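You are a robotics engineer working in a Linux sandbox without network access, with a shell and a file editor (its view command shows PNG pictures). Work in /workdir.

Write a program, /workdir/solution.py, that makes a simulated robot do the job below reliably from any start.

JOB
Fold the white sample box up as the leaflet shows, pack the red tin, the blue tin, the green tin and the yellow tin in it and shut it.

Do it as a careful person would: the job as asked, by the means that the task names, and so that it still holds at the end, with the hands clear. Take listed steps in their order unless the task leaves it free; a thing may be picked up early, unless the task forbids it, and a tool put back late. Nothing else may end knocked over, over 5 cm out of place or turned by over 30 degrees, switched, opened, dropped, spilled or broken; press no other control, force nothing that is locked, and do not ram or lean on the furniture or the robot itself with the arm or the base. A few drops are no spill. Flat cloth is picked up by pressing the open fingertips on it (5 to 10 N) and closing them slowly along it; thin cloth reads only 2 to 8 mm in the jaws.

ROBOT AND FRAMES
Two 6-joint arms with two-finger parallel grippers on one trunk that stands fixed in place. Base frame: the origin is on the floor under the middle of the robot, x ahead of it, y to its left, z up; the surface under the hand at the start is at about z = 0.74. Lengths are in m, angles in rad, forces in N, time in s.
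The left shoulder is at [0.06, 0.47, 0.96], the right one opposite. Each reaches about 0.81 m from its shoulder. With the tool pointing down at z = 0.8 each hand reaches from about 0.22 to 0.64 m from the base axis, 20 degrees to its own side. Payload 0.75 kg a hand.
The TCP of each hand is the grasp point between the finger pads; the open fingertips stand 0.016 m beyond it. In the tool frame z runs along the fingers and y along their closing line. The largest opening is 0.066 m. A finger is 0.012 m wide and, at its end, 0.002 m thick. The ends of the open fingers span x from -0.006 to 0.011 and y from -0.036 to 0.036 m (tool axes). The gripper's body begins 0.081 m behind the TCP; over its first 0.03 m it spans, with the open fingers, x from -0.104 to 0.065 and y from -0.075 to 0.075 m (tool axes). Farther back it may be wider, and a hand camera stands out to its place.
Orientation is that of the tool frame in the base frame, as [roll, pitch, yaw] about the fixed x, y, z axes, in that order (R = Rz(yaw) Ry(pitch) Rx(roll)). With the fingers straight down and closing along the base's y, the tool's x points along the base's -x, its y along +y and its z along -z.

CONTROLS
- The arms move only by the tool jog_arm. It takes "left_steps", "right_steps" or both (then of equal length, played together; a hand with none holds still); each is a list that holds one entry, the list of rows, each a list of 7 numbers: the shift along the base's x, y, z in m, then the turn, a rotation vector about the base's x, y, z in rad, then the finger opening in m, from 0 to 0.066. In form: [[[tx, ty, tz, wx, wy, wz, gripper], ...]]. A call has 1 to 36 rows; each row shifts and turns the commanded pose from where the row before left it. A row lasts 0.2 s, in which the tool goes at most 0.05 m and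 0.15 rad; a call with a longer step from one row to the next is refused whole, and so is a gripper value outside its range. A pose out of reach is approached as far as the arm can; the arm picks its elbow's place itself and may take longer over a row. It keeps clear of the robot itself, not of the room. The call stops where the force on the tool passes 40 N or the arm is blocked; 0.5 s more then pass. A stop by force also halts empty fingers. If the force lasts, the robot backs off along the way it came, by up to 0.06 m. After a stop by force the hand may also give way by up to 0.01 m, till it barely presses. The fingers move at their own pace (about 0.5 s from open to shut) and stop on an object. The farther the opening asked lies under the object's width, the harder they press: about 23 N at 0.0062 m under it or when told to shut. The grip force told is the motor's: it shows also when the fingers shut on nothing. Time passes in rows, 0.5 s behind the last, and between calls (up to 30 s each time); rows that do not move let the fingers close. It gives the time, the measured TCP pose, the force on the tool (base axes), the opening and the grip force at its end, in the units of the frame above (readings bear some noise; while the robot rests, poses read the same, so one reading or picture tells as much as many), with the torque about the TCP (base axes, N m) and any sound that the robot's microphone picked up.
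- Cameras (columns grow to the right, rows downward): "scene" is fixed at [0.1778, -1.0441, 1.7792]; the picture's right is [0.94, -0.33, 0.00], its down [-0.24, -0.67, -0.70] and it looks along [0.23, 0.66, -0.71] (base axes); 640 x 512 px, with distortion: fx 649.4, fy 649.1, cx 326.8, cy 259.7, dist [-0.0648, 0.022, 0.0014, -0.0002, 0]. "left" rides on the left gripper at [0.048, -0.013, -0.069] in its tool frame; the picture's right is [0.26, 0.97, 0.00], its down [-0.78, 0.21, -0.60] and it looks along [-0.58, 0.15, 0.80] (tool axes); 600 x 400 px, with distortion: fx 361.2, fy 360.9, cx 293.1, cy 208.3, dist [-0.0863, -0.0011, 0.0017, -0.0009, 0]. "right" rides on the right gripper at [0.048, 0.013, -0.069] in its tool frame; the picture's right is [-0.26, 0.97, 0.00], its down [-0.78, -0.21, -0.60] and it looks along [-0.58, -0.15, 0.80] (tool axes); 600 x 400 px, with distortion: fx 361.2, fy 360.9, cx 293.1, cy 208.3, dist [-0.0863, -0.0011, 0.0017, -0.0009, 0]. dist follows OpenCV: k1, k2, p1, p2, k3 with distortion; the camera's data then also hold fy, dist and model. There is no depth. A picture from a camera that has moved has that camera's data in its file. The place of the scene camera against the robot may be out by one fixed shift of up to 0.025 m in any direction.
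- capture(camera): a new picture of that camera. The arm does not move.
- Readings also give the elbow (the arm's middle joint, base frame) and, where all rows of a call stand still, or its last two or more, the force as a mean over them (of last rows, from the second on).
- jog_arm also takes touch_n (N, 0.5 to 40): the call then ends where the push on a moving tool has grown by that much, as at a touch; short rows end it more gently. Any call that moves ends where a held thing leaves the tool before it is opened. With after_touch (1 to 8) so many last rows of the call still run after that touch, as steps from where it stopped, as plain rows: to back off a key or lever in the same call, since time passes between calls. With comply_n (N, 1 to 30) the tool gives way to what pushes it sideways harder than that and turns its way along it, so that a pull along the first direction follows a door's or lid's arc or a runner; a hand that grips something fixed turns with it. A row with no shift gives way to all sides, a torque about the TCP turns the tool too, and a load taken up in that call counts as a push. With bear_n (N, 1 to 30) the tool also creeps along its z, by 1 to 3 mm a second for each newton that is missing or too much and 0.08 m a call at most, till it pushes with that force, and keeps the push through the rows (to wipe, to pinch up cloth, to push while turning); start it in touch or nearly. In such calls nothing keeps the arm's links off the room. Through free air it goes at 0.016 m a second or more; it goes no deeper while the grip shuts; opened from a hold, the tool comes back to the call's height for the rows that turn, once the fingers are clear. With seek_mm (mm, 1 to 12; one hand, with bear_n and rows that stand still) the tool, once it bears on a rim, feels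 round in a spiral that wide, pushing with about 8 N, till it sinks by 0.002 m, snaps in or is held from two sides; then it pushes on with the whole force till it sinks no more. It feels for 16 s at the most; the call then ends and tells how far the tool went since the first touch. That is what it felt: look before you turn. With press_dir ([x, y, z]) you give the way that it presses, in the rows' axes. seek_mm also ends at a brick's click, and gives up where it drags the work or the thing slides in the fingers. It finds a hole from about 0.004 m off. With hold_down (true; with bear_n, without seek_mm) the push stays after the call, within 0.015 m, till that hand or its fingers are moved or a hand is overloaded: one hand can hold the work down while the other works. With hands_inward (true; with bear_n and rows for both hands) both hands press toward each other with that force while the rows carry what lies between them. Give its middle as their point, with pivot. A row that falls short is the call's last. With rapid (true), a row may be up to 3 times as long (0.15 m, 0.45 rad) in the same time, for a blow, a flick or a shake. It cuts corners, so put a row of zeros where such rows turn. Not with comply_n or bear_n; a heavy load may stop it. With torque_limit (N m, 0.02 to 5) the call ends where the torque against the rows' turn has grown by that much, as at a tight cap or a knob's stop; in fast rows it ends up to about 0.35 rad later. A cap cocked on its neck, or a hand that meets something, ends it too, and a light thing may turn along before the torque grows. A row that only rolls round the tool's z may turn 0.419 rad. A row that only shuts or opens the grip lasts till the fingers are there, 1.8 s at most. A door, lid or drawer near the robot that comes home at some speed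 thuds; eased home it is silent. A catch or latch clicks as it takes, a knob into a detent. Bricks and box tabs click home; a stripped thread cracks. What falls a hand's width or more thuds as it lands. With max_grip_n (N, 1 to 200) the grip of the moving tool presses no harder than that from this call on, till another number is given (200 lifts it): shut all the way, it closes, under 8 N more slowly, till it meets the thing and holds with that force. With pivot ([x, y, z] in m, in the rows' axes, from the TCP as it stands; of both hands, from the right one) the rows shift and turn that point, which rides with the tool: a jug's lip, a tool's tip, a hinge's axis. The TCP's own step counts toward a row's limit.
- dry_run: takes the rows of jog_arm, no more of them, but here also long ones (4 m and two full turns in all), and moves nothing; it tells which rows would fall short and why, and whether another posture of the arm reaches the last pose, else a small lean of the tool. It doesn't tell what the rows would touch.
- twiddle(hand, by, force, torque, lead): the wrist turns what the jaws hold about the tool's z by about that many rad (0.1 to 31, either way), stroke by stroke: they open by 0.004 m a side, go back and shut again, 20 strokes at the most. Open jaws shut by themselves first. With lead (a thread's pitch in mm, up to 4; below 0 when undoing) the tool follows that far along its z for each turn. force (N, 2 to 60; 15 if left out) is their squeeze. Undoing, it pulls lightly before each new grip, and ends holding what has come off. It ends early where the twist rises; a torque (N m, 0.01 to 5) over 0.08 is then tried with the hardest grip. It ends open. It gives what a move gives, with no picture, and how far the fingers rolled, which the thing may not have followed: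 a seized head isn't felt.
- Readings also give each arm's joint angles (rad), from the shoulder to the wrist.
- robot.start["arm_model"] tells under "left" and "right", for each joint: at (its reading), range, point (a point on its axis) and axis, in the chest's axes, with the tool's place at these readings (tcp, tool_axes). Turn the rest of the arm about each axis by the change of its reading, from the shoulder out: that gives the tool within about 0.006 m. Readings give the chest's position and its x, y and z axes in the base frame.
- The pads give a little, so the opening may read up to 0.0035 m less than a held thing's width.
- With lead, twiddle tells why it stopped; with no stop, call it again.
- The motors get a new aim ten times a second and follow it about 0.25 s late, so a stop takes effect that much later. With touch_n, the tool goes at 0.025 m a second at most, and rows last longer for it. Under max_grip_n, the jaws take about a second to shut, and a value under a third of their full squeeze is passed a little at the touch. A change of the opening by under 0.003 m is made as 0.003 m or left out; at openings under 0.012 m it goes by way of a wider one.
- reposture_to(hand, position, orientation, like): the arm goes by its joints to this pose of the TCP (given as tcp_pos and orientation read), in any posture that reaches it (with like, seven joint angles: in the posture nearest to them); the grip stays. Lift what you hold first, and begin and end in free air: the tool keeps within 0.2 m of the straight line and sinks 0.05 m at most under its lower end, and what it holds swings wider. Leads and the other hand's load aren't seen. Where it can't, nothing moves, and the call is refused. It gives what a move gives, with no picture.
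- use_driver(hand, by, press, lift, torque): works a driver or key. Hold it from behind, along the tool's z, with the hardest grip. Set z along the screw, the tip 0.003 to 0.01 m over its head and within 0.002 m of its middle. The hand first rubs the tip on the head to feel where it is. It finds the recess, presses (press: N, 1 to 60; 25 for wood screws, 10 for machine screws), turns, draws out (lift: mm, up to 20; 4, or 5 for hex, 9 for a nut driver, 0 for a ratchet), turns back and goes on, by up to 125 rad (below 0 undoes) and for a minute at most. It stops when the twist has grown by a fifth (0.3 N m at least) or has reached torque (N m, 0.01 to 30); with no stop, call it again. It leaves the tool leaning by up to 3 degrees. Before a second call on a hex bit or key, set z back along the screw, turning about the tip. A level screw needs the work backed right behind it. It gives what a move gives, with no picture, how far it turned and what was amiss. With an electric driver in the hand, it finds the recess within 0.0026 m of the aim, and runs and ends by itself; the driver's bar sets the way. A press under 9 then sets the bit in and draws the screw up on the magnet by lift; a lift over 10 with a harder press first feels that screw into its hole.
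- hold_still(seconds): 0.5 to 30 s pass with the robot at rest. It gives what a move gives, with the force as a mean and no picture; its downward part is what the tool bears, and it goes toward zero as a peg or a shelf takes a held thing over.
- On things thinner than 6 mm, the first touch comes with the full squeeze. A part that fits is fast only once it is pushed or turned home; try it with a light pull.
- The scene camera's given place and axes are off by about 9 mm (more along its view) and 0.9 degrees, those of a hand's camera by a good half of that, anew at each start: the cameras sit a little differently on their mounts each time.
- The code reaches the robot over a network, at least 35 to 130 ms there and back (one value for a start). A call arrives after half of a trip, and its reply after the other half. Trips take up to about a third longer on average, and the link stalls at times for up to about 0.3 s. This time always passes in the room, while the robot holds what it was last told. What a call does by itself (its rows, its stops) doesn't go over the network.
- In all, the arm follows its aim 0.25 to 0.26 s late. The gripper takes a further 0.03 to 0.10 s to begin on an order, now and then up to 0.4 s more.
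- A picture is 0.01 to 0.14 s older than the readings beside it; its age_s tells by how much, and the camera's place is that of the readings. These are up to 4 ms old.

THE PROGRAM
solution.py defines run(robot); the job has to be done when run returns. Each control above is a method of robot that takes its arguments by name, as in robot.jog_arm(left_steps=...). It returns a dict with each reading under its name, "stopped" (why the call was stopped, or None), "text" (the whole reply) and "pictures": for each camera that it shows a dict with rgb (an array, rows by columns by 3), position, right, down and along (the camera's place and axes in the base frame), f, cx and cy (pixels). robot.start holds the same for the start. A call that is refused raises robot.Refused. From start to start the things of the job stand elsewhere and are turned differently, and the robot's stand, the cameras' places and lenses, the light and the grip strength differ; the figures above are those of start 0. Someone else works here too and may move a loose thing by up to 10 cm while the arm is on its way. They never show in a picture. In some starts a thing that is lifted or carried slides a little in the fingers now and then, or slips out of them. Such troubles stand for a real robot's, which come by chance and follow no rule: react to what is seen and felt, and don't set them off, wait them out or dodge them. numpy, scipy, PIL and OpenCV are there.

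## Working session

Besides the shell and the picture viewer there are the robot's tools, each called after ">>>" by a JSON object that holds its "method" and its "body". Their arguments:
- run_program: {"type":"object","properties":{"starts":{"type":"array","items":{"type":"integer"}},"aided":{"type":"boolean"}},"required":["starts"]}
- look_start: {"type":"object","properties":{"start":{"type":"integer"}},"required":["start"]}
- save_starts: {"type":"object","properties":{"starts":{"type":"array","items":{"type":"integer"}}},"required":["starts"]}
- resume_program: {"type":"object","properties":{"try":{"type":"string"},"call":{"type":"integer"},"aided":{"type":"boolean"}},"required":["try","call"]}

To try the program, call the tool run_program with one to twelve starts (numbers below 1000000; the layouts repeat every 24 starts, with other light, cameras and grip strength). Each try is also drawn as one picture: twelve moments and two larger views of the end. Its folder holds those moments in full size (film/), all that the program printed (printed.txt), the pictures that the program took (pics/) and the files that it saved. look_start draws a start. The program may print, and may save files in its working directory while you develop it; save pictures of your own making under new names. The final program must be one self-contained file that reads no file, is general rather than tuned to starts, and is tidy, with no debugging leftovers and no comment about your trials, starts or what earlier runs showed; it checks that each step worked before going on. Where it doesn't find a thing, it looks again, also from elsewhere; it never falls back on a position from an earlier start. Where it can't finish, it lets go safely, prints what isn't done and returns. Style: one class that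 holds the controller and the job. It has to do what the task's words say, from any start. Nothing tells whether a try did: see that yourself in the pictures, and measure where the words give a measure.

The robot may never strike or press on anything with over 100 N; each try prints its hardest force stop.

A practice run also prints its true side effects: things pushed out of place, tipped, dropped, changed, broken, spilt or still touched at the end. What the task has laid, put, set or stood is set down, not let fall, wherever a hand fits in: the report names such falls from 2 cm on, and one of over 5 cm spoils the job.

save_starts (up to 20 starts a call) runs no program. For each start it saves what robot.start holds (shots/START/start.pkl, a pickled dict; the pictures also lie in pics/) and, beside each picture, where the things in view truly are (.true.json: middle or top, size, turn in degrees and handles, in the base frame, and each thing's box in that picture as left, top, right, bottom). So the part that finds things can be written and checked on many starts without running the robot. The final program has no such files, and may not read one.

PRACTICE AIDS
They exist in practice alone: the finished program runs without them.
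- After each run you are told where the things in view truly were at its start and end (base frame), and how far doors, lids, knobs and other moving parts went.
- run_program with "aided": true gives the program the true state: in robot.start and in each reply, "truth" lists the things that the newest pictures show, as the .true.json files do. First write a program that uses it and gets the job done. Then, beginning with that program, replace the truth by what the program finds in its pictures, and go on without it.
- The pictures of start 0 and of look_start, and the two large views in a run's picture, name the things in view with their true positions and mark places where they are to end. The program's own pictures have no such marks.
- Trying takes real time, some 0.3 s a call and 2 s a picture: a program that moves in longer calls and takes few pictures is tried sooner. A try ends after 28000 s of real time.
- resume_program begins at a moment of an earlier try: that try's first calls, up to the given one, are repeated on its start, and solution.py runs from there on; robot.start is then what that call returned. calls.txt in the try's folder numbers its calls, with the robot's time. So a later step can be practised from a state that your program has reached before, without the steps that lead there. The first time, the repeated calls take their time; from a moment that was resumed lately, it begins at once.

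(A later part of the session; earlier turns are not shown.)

```bash
cd /workdir && cat dev/plan.py dev/see.py
```

```text
    # ------------------------------------------------------------------ keeping clear

    def hand_distance(self, points, pose, opening):
        """Least distances of points from a hand's fingers and from its body."""
        local = (points - pose[0]) @ pose[1]
        x, y, back = np.abs(local[:, 0]), np.abs(local[:, 1]) - opening / 2, -local[:, 2]
        fingers = np.max([-back, back - 0.09, 0.936 * (x - 0.005 - 0.377 * back), x - 0.03,
                          0.92 * (y - 0.002 - 0.42 * back), y - 0.028, -y], axis=0)
        beyond = np.abs(local[:, None] - BODY[:, 0]) - BODY[:, 1]
        body = np.linalg.norm(np.maximum(beyond, 0), axis=2) + np.minimum(beyond.max(2), 0)
        return fingers.min(), body.min()

    @staticmethod
    def hand_points(pose, opening):
        """Points spread over a hand's fingers and over its body."""
        fingers = [[a * (0.005 + 0.377 * back), b * (opening / 2 + 0.002 + 0.4 * back), -back]
                   for back in (0, 0.02, 0.04, 0.065) for a in (-1, 1) for b in (-1, 1)]
        grid = np.stack(np.meshgrid(np.linspace(-1, 1, 5), np.linspace(-1, 1, 5), (-1, 0, 1)), -1).reshape(-1, 1, 3)
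        body = (BODY[:, 0] + grid * BODY[:, 1]).reshape(-1, 3)
        return pose[0] + fingers @ pose[1].T, pose[0] + body @ pose[1].T

    def card_points(self, fold=None, skip=()):
        """Points on the box's edges and faces, but for the panels to skip."""
        origins, axes = self.panels(fold)
        keep = ~np.isin(self.card_panel, [self.names.index(name) for name in skip])
        panel = self.card_panel[keep]
        return origins[panel] + np.einsum("nij,nj->ni", axes[panel], self.card_point[keep])

    def arm_gap(self, q, grip):
        """Distance between the two arms, for joint angles and openings by hand."""
        poses = {hand: self.tip(hand, q[hand]) for hand in HANDS}
        forearms = {hand: np.linspace(*self.links(hand, q[hand])[:2], 9) for hand in HANDS}
        gaps = [np.linalg.norm(forearms["left"][:, None] - forearms["right"], axis=2).min() - 0.08]
        for hand, other in OTHER.items():
            points = np.vstack(self.hand_points(poses[other], grip[other]))
            gaps += [*self.hand_distance(points, poses[hand], grip[hand]),
                     min(self.hand_distance(forearms[other], poses[hand], grip[hand])) - 0.04]
        return min(gaps)

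    def room_gap(self, points):
        """Distance of points from the table, the cloths around the work, the robot's stand and the leaflet."""
        x, y, z = points.T
        cloths = np.maximum(np.minimum(0.32 - np.abs(y), np.maximum(0.57 - x, -0.17 - y)), z - 0.79)
        return min((z - TABLE).min(), cloths.min(), np.maximum(x - 0.178, z - 0.86).min(),
                   np.max([0.68 - x, y + 0.17, z - 1.01], axis=0).min())

    def free_gap(self, hand, q, grip, card):
        """How far a hand that is on its way stays from all else."""
        pose = self.tip(hand, q)
        other = OTHER[hand]
        return min(*self.hand_distance(card, pose, grip), self.room_gap(np.vstack(self.hand_points(pose, grip))),
                   self.arm_gap({hand: q, other: self.joints(other)}, {hand: grip, other: self.grip[other]}) - 0.005)

    def ease(self, hand, place, axes, grip, card):
        """The least room, in m, that the joints and the hand's body have at a pose for work."""
        q, other = self.joints_for(hand, place, axes), OTHER[hand]
        room = 0.15 * self.joint_room(q)
        if room < 0:
            return room
        return min(room, self.room_gap(self.hand_points((place, axes), grip)[1]),
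                   self.hand_distance(card, (place, axes), grip)[1],
                   self.arm_gap({hand: q, other: self.joints(other)}, {hand: grip, other: self.grip[other]}))

    def around(self, azimuth, tilt, roll=0, spread=(40, 15, 0)):
        """Tool axes near a wish (degrees, in the box's axes), the nearest first."""
        steps = [np.arange(-(reach // size), reach // size + 1) * size for reach, size in zip(spread, (10, 5, 15))]
        changes = sorted(itertools.product(*steps), key=lambda change: np.linalg.norm(change / np.array([10, 5, 15])))
        return [self.turn(Z * self.box_yaw()) @ self.pointing(azimuth + a, tilt + t, roll + r) for a, t, r in changes]

    def choose(self, hand, wishes, path, grip, enough=0.012):
        """The first of the wished tool axes, or its half turn, that leaves the hand room all along path(axes)."""
        card, best = self.card_points(), (0.0, None)
        for wish in wishes:
            for axes in (wish, wish * [-1, -1, 1]):
                room = np.inf
                for pose in path(axes):
                    room = min(room, self.ease(hand, *(*pose, grip)[:3], card))
                    if room <= best[0]:
                        break
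                else:
                    best = (room, axes)
            if best[0] > enough:
                break
        if best[1] is None:
            raise Unfinished(f"the {hand} hand has no room for its work")
        return best[1]

    def route(self, hand, end, grip):
        """Joint-angle stations of a free way to the joint angles end."""
        start, card, wide = self.goal[hand], self.card_points(), max(grip, self.grip[hand])

        def raised(q, height, back):
            place, axes = self.tip(hand, q)
            place = place - back * self.unit((place - SHOULDER[hand]) * [1, 1, 0]) + max(height - place[2], 0) * Z
            return np.clip(self.joints_for(hand, place, axes), JOINT_LOW, JOINT_HIGH)

        enough = min(0.025, *(self.free_gap(hand, q, wide, card) - 0.003 for q in (start, end)))
        best = (-np.inf, None)
        for height, back in ((0.82, 0), (0.87, 0), (0.87, 0.08), (0.93, 0), (0.93, 0.16), (1.0, 0.05), (1.02, 0.2)):
            stations = [raised(start, height, 0), raised(start, height, back), raised(end, height, back),
                        raised(end, height, 0), end]
            gap = min(self.free_gap(hand, q, wide, card) for a, b in zip([start] + stations, stations)
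                      for q in np.linspace(a, b, int(np.abs((b - a) * [3, 3, 2, 1, 1, 0.7]).max() / 0.1) + 2)[1:])
            if gap > best[0]:
                best = (gap, stations)
            if gap >= enough:
                break
        if best[0] < min(enough, 0.003):
            raise Unfinished(f"no free way for the {hand} hand")
        return [b for a, b in zip([start] + best[1], best[1]) if np.abs(b - a).max() > 1e-4] or [end]

    def travel(self, hand, place, axes, grip=None):
        """Takes a hand through free air to a pose."""
        grip = self.grip[hand] if grip is None else grip
        end = self.joints_for(hand, place, axes)
        if self.joint_room(end) < -0.02:
            raise Unfinished(f"a place is out of the {hand} hand's reach")
        if not self.drive({hand: self.swing(hand, self.route(hand, end, grip), grip)}, rest=1):
            raise Unfinished(f"the {hand} hand was stopped on its way")

    def park(self, hand):
        """Lets go of the box, and takes the hand out of the other one's way."""
        if self.force[hand].any():
            self.lift_off(hand, 0.07)
        place = np.array([0.33, 0.38 * SIDE[hand], 1.02])
        if np.linalg.norm(self.tip(hand)[0] - place) > 0.03:
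            self.travel(hand, place, self.pointing(-20 * SIDE[hand], 10), OPEN)

    def clear(self):
        for hand in sorted(HANDS, key=lambda hand: (self.force[hand].any(), -SIDE[hand] * self.tip(hand)[0][1])):
            self.park(hand)

    # ------------------------------------------------------------------ the box's shape

    def build_blank(self):
        """Lists the panels, and sample points along their edges."""
        def mirrored(outline):
            return [(-x, y) for x, y in outline[::-1]]

        self.names, self.parents, self.creases, self.outlines = [], [], [], []
        for name, parent, (x, y), (ax, ay), outline in BLANK:
            if name.endswith("*"):
                kinds = ((" right", x, ay, outline), (" left", -x, -ay, mirrored(outline)))
            else:
                kinds = (("", x, ay, outline + mirrored(outline)),)
            for suffix, crease_x, axis_y, corners in kinds:
                self.parents.append(self.names.index(parent.replace("*", suffix)) if parent else None)
                self.names.append(name.replace("*", suffix))
                self.creases.append((np.array([crease_x, y, 0]) / 1000, np.array([ax, axis_y, 0.0])))
                self.outlines.append(np.array(corners, np.float32) / 1000)
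        self.carries = np.eye(len(self.names), dtype=bool)
        for panel in range(len(self.names) - 1, 0, -1):
            self.carries[self.parents[panel]] |= self.carries[panel]
        inner = self.names.index("inner")
        solid = list(enumerate(self.outlines)) + [(inner, np.float32(tab) / 1000) for tab in (TAB, mirrored(TAB))]
        holes = [(0, np.float32(slot) / 1000) for slot in (SLOT, mirrored(SLOT))]
        samples = []
        for number, (panel, corners) in enumerate(solid + holes):
            for a, b in zip(corners, np.roll(corners, -1, 0)):
                count = max(int(np.linalg.norm(b - a) / 0.004), 1)
                out = self.unit([b[1] - a[1], a[0] - b[0]])
                for share in (np.arange(count) + 0.5) / count:
                    point = a + share * (b - a)
                    beside = [other for other, shape in solid if number < len(solid)
                              and cv2.pointPolygonTest(shape, tuple(point + 0.0005 * out), False) > 0]
                    if panel not in beside:
                        samples.append([*point, 0, *out, 0, panel, max(panel, beside[0]) if beside else 0])
        samples = np.array(samples)
        self.edge_point, self.edge_out = samples[:, :3], samples[:, 3:6]
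        self.edge_panel, self.edge_crease = samples[:, 6:].T.astype(int)
        grid = np.stack(np.meshgrid(np.arange(-0.12, 0.13, 0.015), np.arange(-0.155, 0.3, 0.015), 0), -1).reshape(-1, 3)
        owner, inside = np.nonzero([self.outside(panel, grid) < 0 for panel in range(len(self.names))])
        self.card_point, self.card_panel = np.r_[self.edge_point, grid[inside]], np.r_[self.edge_panel, owner]

    def panels(self, fold=None):
        """Origin and axes that take each panel from the flat blank to its place in the room."""
        fold = self.fold if fold is None else fold
        origins, axes = [self.box_place], [self.box_axes]
        for panel in range(1, len(self.names)):
            point, axis = self.creases[panel]
            parent = self.parents[panel]
            axes.append(axes[parent] @ self.turn(axis * fold[panel]))
            origins.append(origins[parent] + (axes[parent] - axes[panel]) @ point)
        return np.array(origins), np.array(axes)

    def outside(self, panel, points):
        """How far points in a panel's plane lie outside its outline; negative within."""
        corners = self.outlines[panel]
        along = np.roll(corners, -1, 0) - corners
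        normals = self.unit(np.c_[along[:, 1], -along[:, 0]])
        return (points[..., :2] @ normals.T - (corners * normals).sum(1)).max(-1)

    def at(self, x, y, z):
        """A point given in mm from the middle of the box's floor, z from the table."""
        return self.box_place + self.box_axes @ (np.array([x, y, z]) / 1000 - Z * CARD / 2)

    def folded(self, angles):
        """The creases' angles with those of some panels, given by name in degrees, replaced."""
        fold = self.fold.copy()
        for name, degrees in angles.items():
            fold[self.names.index(name)] = np.radians(degrees)
        return fold

    def on(self, name, point, degrees=None):
        """Where a point of a panel, in mm as on the flat blank, lies with this panel, or those named, folded so."""
        angles = degrees if isinstance(degrees, dict) else {} if degrees is None else {name: degrees}
        origins, axes = self.panels(self.folded(angles))
        panel = self.names.index(name)
        return origins[panel] + axes[panel] @ np.array(point) / 1000

    def angle(self, name):
        return np.degrees(self.fold[self.names.index(name)])

    def set_angle(self, name, degrees):
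        self.fold[self.names.index(name)] = np.radians(degrees)

    def box_yaw(self):
        return np.arctan2(self.box_axes[1, 0], self.box_axes[0, 0])

    # ------------------------------------------------------------------ pictures

    @staticmethod
    def project(view, points):
        """Pixels of points in the room."""
        place, axes = view["pose"]
        local = (points - place) @ axes
        x, y = (local[..., k] / np.maximum(local[..., 2], 1e-4) for k in (0, 1))
        k1, k2, p1, p2, _ = view["dist"]
        x, y = np.clip(x, -1.3, 1.3), np.clip(y, -1.0, 1.0)
        r2 = x * x + y * y
        gain = 1 + k1 * r2 + k2 * r2 * r2
        return np.stack([(x * gain + 2 * p1 * x * y + p2 * (r2 + 2 * x * x)) * view["f"] + view["cx"],
                         (y * gain + 2 * p2 * x * y + p1 * (r2 + 2 * y * y)) * view["fy"] + view["cy"]], -1)

    @staticmethod
    def pick(image, pixels, beyond=0):
        """Values of an image at an array of pixels (rows of lists of them)."""
        pixels = pixels.astype(np.float32)
        return cv2.remap(image, pixels[..., 0], pixels[..., 1], cv2.INTER_LINEAR, borderValue=beyond)

    def snap(self, hand):
        return self.make_view(hand, self.call("capture", camera=hand)["pictures"][hand])

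    def make_view(self, hand, picture):
        """A hand camera's picture with its true pose, its whiteness and where the dark robot hides things."""
        rgb = picture["rgb"].astype(np.float32)
        white = cv2.GaussianBlur(rgb.min(2), (0, 0), 0.7)
        level = np.percentile(white, 97)
        dark = (cv2.GaussianBlur(rgb.max(2), (0, 0), 1.0) < 0.4 * level).astype(np.uint8)
        dark = cv2.dilate(cv2.morphologyEx(dark, cv2.MORPH_OPEN, np.ones((13, 13))), np.ones((11, 11)))
        return dict(picture, hand=hand, q=self.joints(hand), pose=self.camera(hand), white=white / level, dark=dark,
                    opening=self.reading[hand + "_grip_width"])

    def visible_edges(self, view, fold=None, only=None):
        """Points on the box's edges that a view shows: place, way along the edge, way off the card, panel."""
        fold = self.fold if fold is None else fold
        origins, axes = self.panels(fold)
        eye = view["pose"][0]
        keep = (self.edge_crease == 0) | (np.abs(fold[self.edge_crease]) > 0.7)
        if only is not None:
            keep &= only[self.edge_panel]
        panel, crease = self.edge_panel[keep], self.edge_crease[keep]
        points = origins[panel] + np.einsum("nij,nj->ni", axes[panel], self.edge_point[keep])
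        out = np.einsum("nij,nj->ni", axes[panel], self.edge_out[keep])
        normal = axes[panel][:, :, 2]
        facing = (self.unit(eye - points) * normal).sum(1)
        points = points + np.sign(facing)[:, None] * normal * CARD / 2
        sees_inside = ((eye - origins) * axes[:, :, 2]).sum(1) > 0
        neighbour = np.where(crease == panel, np.array([0] + self.parents[1:])[crease], crease)
        keep = (np.abs(facing) > 0.1) & ((crease == 0) | ((facing < 0) & sees_inside[neighbour]))
        for other in range(len(self.names)):
            near, far = (eye - origins[other]) @ axes[other], (points - origins[other]) @ axes[other]
            through = (near[2] * far[:, 2] < 0) & (np.abs(far[:, 2]) > 0.002) & (panel != other)
            if through.any():
                hit = near + (far[through] - near) * (near[2] / (near[2] - far[through, 2:]))
                keep[through] &= self.outside(other, hit) > 0.002
        return points[keep], np.cross(normal, out)[keep], out[keep], panel[keep]

    def edge_profiles(self, view, edges, reach):
        """Across each edge point: the drop in whiteness at offsets up to reach, and where the picture tells it."""
        points, along, out, _ = edges
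        pixels = self.project(view, points)
        tangent = self.unit(self.project(view, points + 1e-4 * along) - pixels)
        across = np.c_[tangent[:, 1], -tangent[:, 0]]
        across *= np.sign(((self.project(view, points + 1e-4 * out) - pixels) * across).sum(1))[:, None]
        offsets = np.arange(-reach - 2, reach + 2.01, 0.5)
        spots = pixels[:, None] + offsets[:, None] * across[:, None]
        white = self.pick(view["white"], spots)
        clear = self.pick(view["dark"], spots, 1) == 0
        clear &= np.all((spots > 3) & (spots < np.array(view["white"].shape[::-1]) - 4), axis=2)
        return pixels, across, offsets[2:-2], white[:, :-4] - white[:, 4:], clear[:, 2:-2]

    def match_edges(self, view, reach):
        """Pairs the visible edge points with the nearest card edges in the picture."""
        edges = self.visible_edges(view)
        pixels, across, offsets, drop, clear = self.edge_profiles(view, edges, reach)
        peak = (drop >= np.roll(drop, 1, 1)) & (drop > np.roll(drop, -1, 1)) & (np.abs(offsets) <= reach)
        merit = (peak & clear & (drop > 0.04)) * np.minimum(drop, 0.15) * np.exp(-0.5 * (offsets / reach) ** 2)
        good = np.flatnonzero((merit.max(1) > 0) & clear[:, len(offsets) // 2])
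        best = merit[good].argmax(1)
        before, here, after = (drop[good, best + k] for k in (-1, 0, 1))
        offset = offsets[best] + 0.25 * (before - after) / (before - 2 * here + after - 1e-9)
        return edges[0][good], edges[3][good], pixels[good] + offset[:, None] * across[good], across[good]

    def fit_box(self, view, shift, lift, bend, reaches, slack=1.0):
        """Fits the box's pose and creases, and the camera's pose, to a view; returns how many edge points agree.

        shift, lift and bend say how far the box may have slid, risen and folded (m, m, rad per crease);
        slack scales how far the camera may lie from where the calibration puts it.
        """
        spread = np.r_[[0.001 * slack] * 3, [0.005 * slack] * 3, shift, shift, lift, lift * 8, lift * 8, shift * 8,
                       np.broadcast_to(bend, self.fold.shape)[1:]] + 1e-7
        total = np.zeros(len(spread))
        for reach in reaches:
            points, panel, found, across = self.match_edges(view, reach)
            if len(points) < 12:
                return 0
            origins, axes = self.panels()
            pixels = self.project(view, points)
            miss = ((pixels - found) * across).sum(1)
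            slope = np.stack([((self.project(view, points + 1e-5 * e) - pixels) * across).sum(1)
                              for e in (X, Y, Z)], 1) / 1e-5
            columns = [-slope, -np.cross(points - view["pose"][0], slope),
                       slope, np.cross(points - self.box_place, slope)]
            for k, (point, axis) in list(enumerate(self.creases))[1:]:
                lever = points - origins[k] - axes[k] @ point
                columns.append(np.cross(lever, slope) @ (axes[k] @ axis) * self.carries[k, panel])
            jacobian = np.column_stack(columns)
            step = np.zeros(len(spread))
            for scale in np.maximum(reach / np.array([2.0, 3.0, 4.0, 5.0]), 0.8):
                weight = 0.2 / scale ** 2 / (1 + ((miss + jacobian @ step) / scale) ** 2) ** 2
                step = -np.linalg.solve(jacobian.T @ (weight[:, None] * jacobian) + np.diag(spread ** -2.0),
                                        jacobian.T @ (weight * miss) + total / spread ** 2)
            total += step
            view["pose"] = (view["pose"][0] + step[:3], self.turn(step[3:6]) @ view["pose"][1])
            self.box_place = self.box_place + step[6:9]
            self.box_axes = self.turn(step[9:12]) @ self.box_axes
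            self.fold = self.fold + np.r_[0, step[12:]]
        return int(np.sum(np.abs(miss + jacobian @ step) < 1.0))

    def find_blank(self, view):
        """Searches the whole table for the flat blank; returns how well its shape matches."""
        cell = 0.004
        xs, ys = np.meshgrid(np.arange(-0.1, 1.0, cell), np.arange(-0.55, 0.6, cell))
        pixels = self.project(view, np.stack([xs, ys, np.full_like(xs, TABLE + CARD)], -1))
        seen = self.pick(view["dark"], pixels, 1) == 0
        rgb = cv2.GaussianBlur(view["rgb"].astype(np.float32), (0, 0), 1.0)
        pale = self.pick(rgb[..., 2] / (rgb[..., 0] + 1), pixels)
        bright = seen & (self.pick(view["white"], pixels) > 0.5)
        if bright.sum() < 500:
            return 0.0
        limit = cv2.threshold(np.uint8(np.clip(pale[bright], 0, 1.27) * 200), 0, 1, cv2.THRESH_OTSU)[0] / 200
        evidence = np.float32(np.where(bright & (pale > limit), 1, -1) * seen)
        best = (0.0,)
        for yaw in np.radians(np.arange(-180, 180, 3)):
            shape = np.zeros((171, 171), np.uint8)
            for outline in self.outlines:
                corners = outline @ self.turn(Z * yaw)[:2, :2].T / cell + 85
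                cv2.fillPoly(shape, [np.round(corners * 16).astype(np.int32)], 1, shift=4)
            pattern = 2 * np.float32(shape) - cv2.dilate(shape, np.ones((9, 9)))
            _, score, _, (column, row) = cv2.minMaxLoc(cv2.matchTemplate(evidence, pattern, cv2.TM_CCORR))
            best = max(best, (score / np.abs(pattern).sum(), xs[0, column + 85], ys[row + 85, 0], yaw))
        if best[0] > 0:
            self.box_place = np.array([best[1], best[2], TABLE + CARD / 2])
            self.box_axes = self.turn(Z * best[3])
        return best[0]

    # ------------------------------------------------------------------ calibration

    def fit_mount(self, hand, views):
        """Finds the camera's place on the hand from the outline of the open fingers."""
        shade = np.max([view["rgb"].max(2) for view in views], axis=0).astype(np.float32)
        shade = cv2.GaussianBlur(shade / np.percentile(shade, 80), (0, 0), 0.7)
        points, along = [], []
        for side in (1, -1):
            y = views[0]["opening"] / 2 - 0.0002
            for start, way, lengths, sense in (([0.0087, y + 0.003, TIP[2]], [0.195, 0.454, -1], (0.002, 0.022), 1),
                                               ([-0.0008, y, TIP[2]], [-0.377, 0.107, -1], (0.002, 0.022), -1),
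                                               ([-0.0008, y, TIP[2]], X, (0.002, 0.0075), 1)):
                for length in np.linspace(*lengths, 8):
                    points.append((start + length * np.array(way)) * [1, side, 1])
                    along.append(np.array(way) * [1, side, 1] * side * sense)
        points, along = np.array(points), np.array(along)

        def pixels(shift, of):
            return self.project(dict(views[0], pose=(CAMERA_PLACE[hand] + shift, self.turn(CAMERA_TURN[hand]))), of)

        shift = np.zeros(3)
        for reach in (70, 50, 30, 15, 8, 4):
            here = pixels(shift, points)
            tangent = self.unit(pixels(shift, points + 1e-5 * along) - here)
            across = np.c_[tangent[:, 1], -tangent[:, 0]]
            offsets = np.arange(-reach - 3, reach + 3, 0.25)
            profile = self.pick(shade, here[:, None] + offsets[:, None] * across[:, None], 1)
            rise = (profile[:, 16:-8] - profile[:, 8:-16]) * (profile[:, :-24] < 0.4)
            found = here + offsets[12 + rise.argmax(1), None] * across
            fit = least_squares(lambda s: ((pixels(s, points) - found) * across).sum(1), shift,
                                loss="soft_l1", f_scale=reach / 8, x_scale=0.001)
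            shift = fit.x
        if np.median(np.abs(fit.fun)) > 1.0:
            raise Unfinished(f"the {hand} camera does not show its fingers clearly")
        return shift

    def sight_blank(self, view):
        """Finds the flat blank in a view alone; keeps its edge points, in the blank's axes, with the view."""
        if self.find_blank(view) < 0.1:
            return False
        agreeing = self.fit_box(view, 0.05, 0.02, 0, (20, 14, 9, 6, 4, 3, 2), slack=0)
        points, _, found, across = self.match_edges(view, 2)
        view["marks"] = (points - self.box_place) @ self.box_axes, found, across
        return agreeing > 80 and agreeing > 0.75 * self.edges_in_sight(view)

    def edges_in_sight(self, view):
        return int(self.edge_profiles(view, self.visible_edges(view), 0)[4].all(1).sum())

    def calibrate(self, views):
        """Finds both arms' true geometry and the blank's pose; returns each view's share of edge points that fit."""
        size = len(ARM_SPREAD)
        centre = np.zeros((2, size))
        centre[:, 11:14] = [self.fit_mount(hand, [view for view in views if view["hand"] == hand]) for hand in HANDS]
        spread = ARM_SPREAD.copy()
        spread[11:14] = 0.0003
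        levers = np.array([TIP - CAMERA_PLACE[hand] for hand in HANDS])

        def misses(values):
            arms, (x, y, yaw) = values[3:3 + 2 * size].reshape(2, size), values[:3]
            plays = values[3 + 2 * size:].reshape(-1, 6)
            prior = arms - centre
            prior[:, 11:14] += np.cross(arms[:, 14:17], levers)
            parts = []
            for view, play in zip(views, plays):
                points, found, across = view["marks"]
                pose = self.camera(view["hand"], view["q"] + play, arms[HANDS.index(view["hand"])])
                pixels = self.project(dict(view, pose=pose), points @ self.turn(Z * yaw).T + [x, y, TABLE + CARD / 2])
                parts.append(((pixels - found) * across).sum(1) / 1.5)
            return parts + [(prior / spread).ravel(), (plays / np.repeat([0.001, 0.003], 3)).ravel()]

        guess = np.r_[self.box_place[:2], self.box_yaw(), centre.ravel(), np.zeros(6 * len(views))]
        values = least_squares(lambda v: np.concatenate(misses(v)), guess, x_scale=0.01, max_nfev=10, ftol=1e-4).x
        self.calibration = dict(zip(HANDS, values[3:3 + 2 * size].reshape(2, size)))
        self.box_place = np.array([*values[:2], TABLE + CARD / 2])
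        self.box_axes = self.turn(Z * values[2])
        return [np.mean(np.abs(part) < 0.7) for part in misses(values)[:len(views)]]
```

```bash
cd /workdir && cat dev/job.py dev/fold.py
```

```text
    # ------------------------------------------------------------------ getting ready

    def viewpoint(self, hand, target, axes, distance):
        """Place of the fingertips at which the camera has a target in the free part of its picture."""
        ray = self.turn(CAMERA_TURN[hand]) @ self.unit([0, -0.18, 1])
        return target - axes @ (CAMERA_PLACE[hand] - TIP + distance * ray)

    def look_for_blank(self):
        for hand, target in (("left", (0.42, 0.06)), ("right", (0.42, 0.0)), ("left", (0.36, 0.2)),
                             ("right", (0.4, -0.15)), ("left", (0.55, 0.1))):
            axes = self.pointing(-50 * SIDE[hand], 0)
            self.travel(hand, self.viewpoint(hand, np.array([*target, TABLE]), axes, 0.38), axes)
            found = self.sight_blank(self.snap(hand))
            if found and hand == "left":
                return
            self.park(hand)
            if found:
                return
        raise Unfinished("the flat box was not found")

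    def survey_poses(self, hand, count, seed):
        """Poses, as unlike one another as can be, from which the camera sees much of the blank."""
        random = np.random.default_rng(seed)
        card, poses = self.card_points(), []
        for _ in range(4000):
            azimuth, tilt, roll, distance = random.uniform([-90, -5, -180, 0.2], [90, 45, 180, 0.29])
            axes = self.pointing(azimuth - 50 * SIDE[hand], tilt, roll)
            place = self.viewpoint(hand, self.at(0, random.uniform(-50, 110), 0), axes, distance)
            q = self.joints_for(hand, place, axes)
            if (self.joint_room(q) > 0.12 and place[2] > 0.83 and self.camera(hand, q)[1][2] @ [0, -0.18, 1] < -0.7
                    and self.free_gap(hand, q, OPEN, card) > 0.05):
                poses.append((place, axes, q))
            if len(poses) == 120:
                break
        chosen = poses[:1]
        while 0 < len(chosen) < count:
            chosen.append(max(poses, key=lambda a: min(np.linalg.norm((a[2] - b[2]) * [3, 2, 1, 1, 1, 0.5])
                                                       for b in chosen)))
        return sorted(chosen, key=lambda pose: pose[2][5])

    def survey(self):
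        """Finds the blank and, from many views of it, where the hands truly are."""
        for attempt in range(3):
            self.look_for_blank()
            views = []
            for hand in HANDS:
                for place, axes, _ in self.survey_poses(hand, 8, attempt):
                    self.travel(hand, place, axes)
                    view, box = self.snap(hand), (self.box_place, self.box_axes)
                    if self.sight_blank(view):
                        views.append(view)
                    self.box_place, self.box_axes = box
                self.park(hand)
            while min(sum(view["hand"] == hand for view in views) for hand in HANDS) >= 5:
                shares = self.calibrate(views)
                if min(shares) > 0.85:
                    return
                del views[int(np.argmin(shares))]
        raise Unfinished("the arms could not be calibrated on the flat box")

    def get_ready(self):
        for hand in HANDS:
            self.take_over(hand)
        self.clear()
        self.survey()

    # ------------------------------------------------------------------ handling the box

    def look(self, hand, x=0, y=0, z=20, distance=0.27):
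        """Takes the hand's camera to where it sees a part of the box, and fits the box to the picture."""
        target = self.at(x, y, z)
        axes = self.choose(hand, self.around(-60 * SIDE[hand], 5),
                           lambda axes: [(self.viewpoint(hand, target, axes, distance), axes)], OPEN, 0.03)
        self.travel(hand, self.viewpoint(hand, target, axes, distance), axes, OPEN)
        self.refit(hand)

    @staticmethod
    def finger_at(point, axes, toward, opening=OPEN):
        """The pose that has one fingertip at a point and the other one toward a direction from it."""
        return point + axes[:, 1] * np.sign(axes[:, 1] @ toward) * opening / 2, axes, opening

    def face(self, name, degrees=None):
        """The way that a panel's inside faces."""
        return self.on(name, (0, 0, 1000), degrees) - self.on(name, (0, 0, 0), degrees)

    def come_down(self, hand, pose, height=0.03):
        self.travel(hand, pose[0] + height * Z, *pose[1:3])
        self.move(hand, (pose[0] + 0.006 * Z, pose[1]), (pose[0] + 0.002 * Z, pose[1]), pose, step=0.01)

    def lift_off(self, hand, height=0.05):
        place, axes = self.tip(hand, self.goal[hand])
        self.move(hand, (place, axes, self.grip[hand], 0 * Z), (place + 0.006 * Z, axes), (place + height * Z, axes),
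                  step=0.012)

    def work(self, hand, poses, step=0.004):
        """Moves one hand while the other one, which holds the box down, bears against its pushes."""
        holder = OTHER[hand]
        track = self.line(hand, poses, step)
        down = self.force[holder] * Z
        return self.drive({hand: track, holder: [(self.goal[holder], self.grip[holder], down - force * [0.7, 0.7, 0])
                                                 for _, _, force in track]})

    def hold(self, hand, x, y, tilt=40):
        """Holds the box's floor down with the shut fingers."""
        place = self.at(x, y, 2)
        axes = self.choose(hand, self.around(-80 * SIDE[hand], tilt), lambda axes: [(place, axes), (place + 0.06 * Z, axes)], 0)
        self.come_down(hand, (place, axes, 0), 0.06)
        self.press(hand, -15 * Z)

    def slide_box(self, hand, goal):
        """Drags the box under the open fingertips to a place, square to the robot."""
        start, yaw = self.at(0, 0, 2), self.box_yaw()
        shift = np.r_[goal - start[:2], 0]

        def path(axes):
            return [(start + share * shift, self.turn(-Z * yaw * share) @ axes) for share in np.linspace(0, 1, 7)]

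        axes = self.choose(hand, self.around(-55 * SIDE[hand] - np.degrees(yaw) / 2, 15, 0, (50, 30, 0)), path, OPEN)
        self.come_down(hand, (start, axes, OPEN), 0.06)
        self.press(hand, -5 * Z)
        self.move(hand, *path(axes), step=0.003)
        self.lift_off(hand, 0.06)
        self.box_place, self.box_axes = self.box_place + shift, np.eye(3)

    # ------------------------------------------------------------------ the folds

    def side_axes(self, hand, sign, path):
        lean = self.turn(self.box_axes[:, 1] * np.radians(6 * sign))
        return self.choose(hand, [lean @ axes for axes in self.around(-90 * SIDE[hand], 30, 0, (0, 10, 0))], path, OPEN)

    def pry_side(self, hand, name, y, push=12):
        """Lifts a flat side by the grip of a fingertip's corner on its edge."""
        sign = np.sign(self.creases[self.names.index(name)][0][0])
        inward = -sign * self.box_axes[:, 0]

        def pose(axes, depth, angle, force=0, lift=0):
            point = self.on(name, (sign * (130.8 - depth), y, -1.5), angle)
            corner = 0.0047 * axes[:, 0] * np.sign(axes[2, 0])
            bend = self.turn(self.box_axes[:, 1] * np.radians(-sign * angle))
            return *self.finger_at(point + corner, axes, inward), bend @ (force * inward + lift * Z)

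        def path(axes):
            return [pose(axes, -6, 0), pose(axes, -4, 0, 0, -3), pose(axes, 1, 0, push, -4),
                    *(pose(axes, 1, angle, push, 2) for angle in (5, 15, 25, 35))]

        axes = self.side_axes(hand, sign, path)
        self.come_down(hand, path(axes)[0])
        self.work(hand, path(axes)[1:], 0.003)
        away = pose(axes, 1, 35)
        self.work(hand, [away, (away[0] - 0.015 * inward, axes), (away[0] - 0.015 * inward + 0.02 * Z, axes)], 0.008)
        self.set_angle(name, 18)

    def bend_side(self, hand, name, y, degrees, seconds):
        """Bends a side that is off the table well past upright and holds it there, so that the crease sets."""
        sign = np.sign(self.creases[self.names.index(name)][0][0])
        inward = -sign * self.box_axes[:, 0]

        def pose(axes, angle, push):
            point = self.on(name, (sign * 130.8, y, -1.5), angle) - 0.012 * Z
            if angle > 90:
                point = self.on(name, (sign * 118.8, y, -1.5), angle)
            point[2] = max(point[2], TABLE + 0.001)
            return *self.finger_at(point, axes, inward), push * self.face(name, max(angle, 60))

        def path(axes):
            first = pose(axes, self.angle(name), 0)
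            return [(first[0] - 0.009 * inward, *first[1:]), first,
                    *(pose(axes, angle, 5) for angle in np.linspace(self.angle(name), degrees, 10))]

        axes = self.side_axes(hand, sign, path)
        self.come_down(hand, path(axes)[0], 0.04)
        self.work(hand, path(axes)[1:])
        self.call("hold_still", seconds=seconds)
        self.work(hand, [pose(axes, angle, 0) for angle in (110, 90, 70, 50)], 0.008)
        self.lift_off(hand)
        self.set_angle(name, 75)

    def fold_ear(self, hand, name, degrees, seconds):
        """Sweeps an ear in with the shut fingers and holds it there."""
        x, y = np.sign(self.outlines[self.names.index(name)].mean(0))

        def pose(axes, angle, push=0.0):
            return self.on(name, (x * 114, y * 110, -8), angle), axes, 0, push * self.face(name, angle)

        def path(axes):
            return [pose(axes, self.angle(name) - 25),
                    *(pose(axes, angle, 1) for angle in np.linspace(self.angle(name), degrees, 10))]

        axes = self.choose(hand, self.around(-50 * SIDE[hand], 5, 0, (30, 15, 90)), path, 0)
        self.come_down(hand, path(axes)[0], 0.05)
        self.work(hand, path(axes)[1:], 0.006)
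        self.call("hold_still", seconds=seconds)
        self.work(hand, [pose(axes, angle) for angle in (135, 110, 85, 60)], 0.008)
        self.lift_off(hand, 0.04)
        self.set_angle(name, 85)
```

```bash
cd /workdir && cat dev/xlib.py dev/x9.py dev/x6.py dev/build.py
```

```text
def pry_front(s,hand,push=10):
    inward=s.box_axes[:,1]
    def pose(axes,depth,angle,force=0,lift=0):
        point=s.on('inner',(0,-163+depth,-1.5),{'rim':angle*.55,'inner':angle*.45})
        corner=0.0047*axes[:,0]*np.sign(axes[2,0])
        bend=s.turn(s.box_axes[:,0]*np.radians(-angle))
        return *s.finger_at(point+corner,axes,inward),bend@(force*inward+lift*Z)
    def path(axes):
        return [pose(axes,-6,0),pose(axes,-4,0,0,-3),pose(axes,1,0,push,-4),*(pose(axes,1,a,push,5) for a in(8,20,35,50,70))]
    lean=s.turn(s.box_axes[:,0]*np.radians(8))
    axes=s.choose(hand,[lean@A for A in s.around(0,5,0,(0,10,0))],path,OPEN)
    s.come_down(hand,path(axes)[0]); s.work(hand,path(axes)[1:],0.003)
    s.call('hold_still',seconds=2); away=pose(axes,1,70)
    s.work(hand,[away,(away[0]-0.025*inward,axes),(away[0]-0.025*inward+0.02*Z,axes)],0.008)
    return axes
def chain(f,r,i): return {'front':f,'rim':r,'inner':i}
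def raise_front(s,hand,A0):
    inward=s.box_axes[:,1]
    def ax(t): return s.tool_axes(s.box_axes@[0,np.sin(np.radians(t)),-np.cos(np.radians(t))],A0[:,1])
    def pose(t,d,c,push):
        p=s.on('inner',(0,-127.5-d,-1.5),chain(*c)); p[2]=max(p[2],TABLE+0.003)
        return *s.finger_at(p,ax(t),inward,0.036),push*s.face('inner',chain(*c))
    c0=[s.angle(n) for n in('front','rim','inner')]
    first=pose(40,22,c0,0); first=(first[0]-(s.on('inner',(0,-149.5,-1.5))[2]-TABLE-0.003)*Z,*first[1:])
    s.come_down(hand,(first[0]-0.02*inward,*first[1:]),0.04)
    s.work(hand,[first,pose(40,20,(20,25,10),2.5),pose(40,20,(45,30,12),2.5),pose(40,20,(70,30,12),2.5),pose(40,20,(88,32,12),2.5)])
    s.snap(hand); s.call('hold_still',seconds=2)
    s.work(hand,[pose(40,20,(70,20,8),0),pose(40,20,(45,15,6),0)],0.008)
    s.lift_off(hand); s.set_angle('front',50); s.set_angle('rim',17); s.set_angle('inner',6)
def lock_front(s,hand):
    ex,ey,ez=s.box_axes.T
    def span(near,far,A):
        c=s.unit(far-near); along=np.cross(c,ex)
        return (near+far)/2,s.tool_axes(along,c*np.sign(A[:,1]@ey)),np.linalg.norm(far-near)
    def free(c,off,A):
        far=s.on('inner',(0,-127.5-25,-1.5-off),chain(*c)); return span(far-0.04*s.unit(ey+ez),far,A)
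    def both(c,h,off,A):
        return *span(s.on('front',(0,-81.5-h,-1.5-off),chain(*c)),s.on('inner',(0,-127.5-25,-1.5),chain(*c)),A),np.interp(sum(c),[140,180,220,260],[3,5,4,0])*s.unit(s.face('inner',chain(*c))*[1,sum(c)<180,1])
    def up(z,g,f,A):
        return s.at(0,-83.5+g/2,z),s.tool_axes(-ez-0.04*ey,A[:,1]),g/1000,f*Z
    c0=[s.angle(n) for n in('front','rim','inner')]
    def path(A):
        return [free(c0,14,A),free(c0,0,A),free((72,32,6),0,A),both((85,42,8),30,4,A),both((86,60,10),26,3,A),both((86,78,12),22,2,A),both((86,95,14),20,2,A),both((87,97,28),18,1,A),both((88,96,42),17,1,A),up(15,26,-4,A),up(5.5,26,-3,A),up(5.5,26,0,A),up(6,21,1,A),up(7,17,2,A),up(7,13,2,A),up(7,10,0,A)]
    A=s.choose(hand,s.around(0,0,0,(0,0,0)),path,0.03)
    P=path(A)
    s.come_down(hand,P[0],0.04); s.work(hand,P[1:]); s.snap(hand)
    s.work(hand,[(*P[-1][:2],0)]); s.call('hold_still',seconds=2); s.snap(hand); s.snap(OTHER[hand])
    s.work(hand,[(*P[-1][:2],0.04)]); s.lift_off(hand)
def turn_ear(s,hand,name,degrees=146):
    x,y=np.sign(s.outlines[s.names.index(name)].mean(0)); side='side '+name.split()[-1]
    def pose(axes,ear,wall,opening):
        return s.on(name,(x*119,y*105,0),{name:ear,side:wall}),s.turn(Z*np.radians(x*y*max(ear,-10)))@axes,opening
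    def path(axes):
        first=max(s.angle(name),-10)
        return [pose(axes,s.angle(name),s.angle(side),0.04),pose(axes,first,s.angle(side),0.001),*(pose(axes,e,84,0.001) for e in np.linspace(first,degrees,9)[1:])]
    axes=s.choose(hand,s.around(90,0,0,(0,0,0)),path,0.04); P=path(axes)
    s.come_down(hand,P[0]); s.work(hand,[P[1],P[1],P[1]]+P[2:],0.006); s.call('hold_still',seconds=3)
    s.work(hand,[pose(axes,125,85,.001),pose(axes,105,86,.001),pose(axes,85,90,.001),*[pose(axes,85,90,0.03)]*3],0.006); s.lift_off(hand,0.04)
    s.set_angle(name,85)
def hold_front(s,hand):
    p=s.at(0,-78,10); A=s.choose(hand,s.around(0,0,0,(0,0,0)),lambda A:[(p,A),(p+0.05*Z,A)],0.04)
    s.come_down(hand,(p,A,0.04),0.05); s.move(hand,(p,A,0),rest=3); s.press(hand,-10*Z)
def lidc(b,l,f=None): return {'back':b,'lid':l}|({} if f is None else {'flap':f})
def pry_lid(s,hand,push=7):
    inward=-s.box_axes[:,1]
    def pose(A,depth,a,force=0,lift=0):
        axes=s.turn(s.box_axes[:,0]*np.radians(-np.interp(a,[0,12,55,85],[13,30,22,5])))@A
        point=s.on('flap',(0,300.5-depth,-1.5),lidc(0,a,0))
        return *s.finger_at(point,axes,inward),s.turn(s.box_axes[:,0]*np.radians(a))@(force*inward+lift*Z)
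    def path(A):
        return [pose(A,-6,0),pose(A,-4,0,0,-3),pose(A,1,0,push,-4),pose(A,1,2,push,1),pose(A,1,6,push*.7,1),*(pose(A,2,a,2,1) for a in(12,25,45,65,85))]
    A=s.choose(hand,s.around(0,0,0,(0,10,0)),path,OPEN)
    s.come_down(hand,path(A)[0]); s.work(hand,path(A)[1:5],0.003); s.work(hand,path(A)[5:],0.008)
    s.call('hold_still',seconds=3)
    s.work(hand,[pose(A,0,85),pose(A,-25,80)],0.012)
    s.fold=s.folded(lidc(0,40))
def pull_lid(s,hand):
    def pose(A,b,l,g=0,pull=0,y=262):
        c=lidc(b,l); R=paxes(s,'lid',c)
        return s.on('lid',(0,y,0),c),R@paxes(s,'lid').T@A,g,pull*R[:,1]
    b,l=s.angle('back'),s.angle('lid')
    def path(A): return [pose(A,b,l,OPEN,0,320),pose(A,b,l,OPEN),*[pose(A,b,l)]*4,pose(A,5,50,0,4),pose(A,25,48,0,5),pose(A,45,40,0,5),pose(A,65,30,0,6)]
    A=s.choose(hand,[s.tool_axes(-paxes(s,'lid')[:,1],s.face('lid'))],path,OPEN); P=path(A)
    s.travel(hand,*P[0][:3]); s.work(hand,P[1:],0.008); s.call('hold_still',seconds=3)
    s.work(hand,[pose(A,55,25),pose(A,38,22),*[pose(A,38,22,.05)]*3,pose(A,38,22,.05,0,320)],0.012)
    s.fold=s.folded(lidc(37,22))
def push_back(s,hand):
    def pose(A,name,y,b,l,f=0,off=5):
        return s.on(name,(0,y,-off),lidc(b,l)),A,0,f*s.face(name,lidc(b,l))
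    b,l=s.angle('back'),s.angle('lid')
    def path(A):
        return [pose(A,'lid',325,b,l,0,40),pose(A,'lid',255,b,l,0,15),pose(A,'lid',220,b,80-b),pose(A,'lid',140,b,80-b,0,8),pose(A,'back',120,b,80-b,0,12),pose(A,'back',114,b+10,30,3,7),pose(A,'back',112,70,25,4),pose(A,'back',110,90,25,6)]
    A=s.choose(hand,s.around(-90,50,0,(0,5,0)),lambda A:[p for p in path(A)[:2]],0)
    if A[2,0]<0: A=A*[-1,-1,1]
    A=s.turn(X*np.radians(12))@A
    P=path(A); s.travel(hand,*P[0][:3]); s.work(hand,P[1:],0.008); s.call('hold_still',seconds=4)
    s.work(hand,[(*P[-2][:3],0*Z),(s.at(0,170,50),A),(s.at(0,260,90),A)],0.012)
    s.fold=s.folded(lidc(52,22))
def paxes(s,name,angles={}): return s.panels(s.folded(angles))[1][s.names.index(name)]
def twist(s,hand,name,point,along,bent,rest,lean=0,seconds=3):
    along=paxes(s,name)@s.unit(along); start={n:s.angle(n) for n in bent}
    def pose(A,angles,g=0.001):
        t=np.radians(lean)*(angles.get(name,start[name])-start[name])/(bent[name]-start[name])
        return s.on(name,point,angles),paxes(s,name,angles)@s.turn(Z*t)@paxes(s,name).T@A,g
    def mix(a,b,n): return [{k:a[k]+(b[k]-a[k])*t for k in a} for t in np.linspace(0,1,n)[1:]]
    def path(A): return [(pose(A,{})[0]-0.035*along,A,0.05),pose(A,{},0.05),*[pose(A,{})]*3,*(pose(A,c) for c in mix(start,bent,10))]
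    A=s.choose(hand,[s.tool_axes(along,s.face(name))],lambda A:path(A)[:2],0.03)
    A=max((A,A*[-1,-1,1]),key=lambda A:min(s.joint_room(s.joints_for(hand,*p[:2])) for p in path(A)))
    P=path(A); s.travel(hand,*P[0]); s.move(hand,P[1]); s.snap(hand); s.work(hand,P[2:],0.008); s.call('hold_still',seconds=seconds); s.scene()
    s.work(hand,[pose(A,c) for c in mix(bent,rest,5)]+[pose(A,rest,0.03)]*3,0.008)
    p,B,_=pose(A,rest); s.move(hand,(p-0.045*B[:,2],B),step=0.012); s.fold=s.folded(rest)
def span(s,near,far,A,ahead):
    c=s.unit(far-near); along=np.cross(c,s.box_axes[:,0])*ahead
    return (near+far)/2,s.tool_axes(along,c*np.sign(A[:,1]@s.box_axes[:,1])*ahead),min(np.linalg.norm(far-near),OPEN)
def clip_flap(s,hand):
    def pose(A,f,d,off=0,c={}):
        c=c|{'flap':f}; return span(s,s.on('lid',(0,271-d,-1.5-off),c),s.on('flap',(0,293,-1.5-off),c),A,-1)
    f=s.angle('flap'); up={'lid':80-s.angle('back')}
    def path(A): return [pose(A,f,8,20),pose(A,f,8,0),pose(A,f,8,0,up),*(pose(A,a,np.interp(a,[f,150],[8,22]),0,up) for a in np.linspace(f,165,9)[1:])]
    A=s.choose(hand,s.around(0,0,0,(0,0,0)),path,OPEN); P=path(A)
    s.travel(hand,*P[0]); s.work(hand,P[1:],0.006); s.call('hold_still',seconds=3); s.snap(hand); s.scene()
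    p,B,_=P[-1]; s.move(hand,(p,B,0.05),(p,B,0.05),(p-0.04*B[:,2],B),step=0.01); s.set_angle('flap',93)
def pack_tin(s,hand,p,x,y):
    az=np.degrees(np.arctan2(*(p-SHOULDER[hand])[1::-1])); p=np.r_[p[:2],0.7505]; q=s.at(x,y,7.5)
    def put(A): return s.turn(Z*(s.box_yaw()+np.pi/2-np.arctan2(A[1,2],A[0,2])))@A
    A=s.choose(hand,[s.pointing(az,t) for t in(10,15,20,25,30)],lambda A:[(p,A),(p+0.06*Z,A),(q,put(A)),(q+0.06*Z,put(A))],OPEN)
    s.come_down(hand,(p,A,OPEN),0.04); s.move(hand,(p,A,0.04),rest=3); s.lift_off(hand,0.06)
    s.come_down(hand,(q,put(A),0.04),0.06); s.move(hand,(q,put(A),0.056),rest=2); s.lift_off(hand,0.06)
def brace(s,hand):
    p=s.at(0,-87,24); A=s.choose(hand,s.around(90,35,0,(0,10,0)),lambda A:[(p,A)],0)
    s.come_down(hand,(p-0.015*s.box_axes[:,1],A,0),0.04); s.move(hand,(p,A))
def shut_lid(s,hand):
    def pose(A,b,l,d=55,off=0,push=0,down=0):
        tilt=min(180-b-l+14,np.interp(b+l,[80,125],[50,62])); B=s.turn(s.box_axes[:,0]*np.radians(-tilt))@A
        return *s.finger_at(s.on('lid',(0,120.5+d,-1.5-off),lidc(b,l)),B,s.box_axes[:,1]),-push*s.box_axes[:,1]-down*Z
    b,l=s.angle('back'),s.angle('lid')
    def path(A): return [pose(A,b,l,130,35),pose(A,b,85-b,120),pose(A,b,100-b),pose(A,b,120-b),pose(A,60,68,55,0,3),pose(A,75,62,56,0,4,1),pose(A,88,60,58,0,5,2),*(pose(A,90,a,60,0,5,f) for a,f in((68,3),(75,4),(80,5),(85,6),(90,8)))]
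    A=s.choose(hand,s.around(0,0,0,(0,10,0)),path,OPEN); P=path(A)
    s.travel(hand,*P[0][:3]); s.work(hand,P[1:],0.006); s.call('hold_still',seconds=4); s.scene(); s.snap(hand); s.snap(OTHER[hand])
    s.work(hand,[(*P[-1][:3],0*Z)]); s.move(hand,(P[-1][0]+[0,0.01,0.01],P[-1][1])); s.lift_off(hand)
def exp(s):
    global SPLIT
    s.use_truth(); s.set_angle('lid',21)
    twist(s,'left','wing left',(-108,244,0),(0,-1,0),{'wing left':130},{'wing left':74},20); s.refit('left'); s.mark('wings')
    twist(s,'left','flap',(0,281,0),(0,-1,0),lidc(25,15,105),lidc(36,22,60)); s.refit('left'); s.tell(); s.mark('flap')
    SPLIT=2
    clip_flap(s,'left'); s.refit('left'); s.tell(); s.mark('clipped'); s.clear(); s.look('right',0,60); s.tell()
    for n,x,y in(('red',-35,30),('blue',35,30),('green',-35,-26),('yellow',35,-26)):
        pack_tin(s,'right',np.array(s.tr[n+' tin']['centre'])+[0.001,-0.003,0],x,y)
    s.look('right',0,60); s.tell(); s.mark('packed')
    brace(s,'right'); s.mark('braced'); SPLIT=1; shut_lid(s,'left'); s.clear(); s.look('right'); s.scene(); s.tell()
def exp(s):
    s.clear(); s.hold('left',0,-20); s.use_truth()
    for n in('side right','side left'):
        for N in (5,8,11,14):
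            s.pry_side('right',n,-25,N); s.refit('right'); s.tell(f'pried {N}')
            if s.angle(n)>8: break
    s.mark('pried')
    s.clear(); s.hold('left',0,20); s.look('right')
    for n,sec in(('side right',4),('side left',10)):
        s.bend_side('right',n,-20,140,sec); s.refit('right'); s.look('right'); s.tell('bent'); s.mark(n)
    for n,d,sec in(('front ear right',165,2),('front ear left',160,5)):
        s.fold_ear('right',n,d,sec); s.look('right'); s.tell(n)
    s.mark('front ears')
    s.clear(); s.hold('right',0,0); s.look('left')
    for n,d,sec in(('back ear right',150,3),('back ear left',160,2)):
        s.fold_ear('left',n,d,sec); s.look('left'); s.tell(n)
    s.clear()
import sys,glob,pickle,base64,zlib,os
D=os.path.dirname(os.path.abspath(__file__))+'/'
PARTS=['core.py','plan.py','see.py','job.py','fold.py']
def source(): return ''.join(open(D+p).read() for p in PARTS)
def rundir(run,start='*'): return sorted(glob.glob(f'/workdir/runs/{int(run):03d}_start{start}'))[0]
if __name__=='__main__':
    state=''
    if len(sys.argv)>2:
        st=pickle.load(open(rundir(sys.argv[2],sys.argv[3])+'/states.pkl','rb'))[int(sys.argv[4])]
        state=base64.b64encode(zlib.compress(pickle.dumps(st))).decode()
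    src=source()+open(D+'devtail.py').read()+open(D+'xlib.py').read()+open(D+sys.argv[1]+'.py').read()+f'STATE={state!r}\n'
    compile(src,'solution.py','exec'); open('/workdir/solution.py','w').write(src)
```

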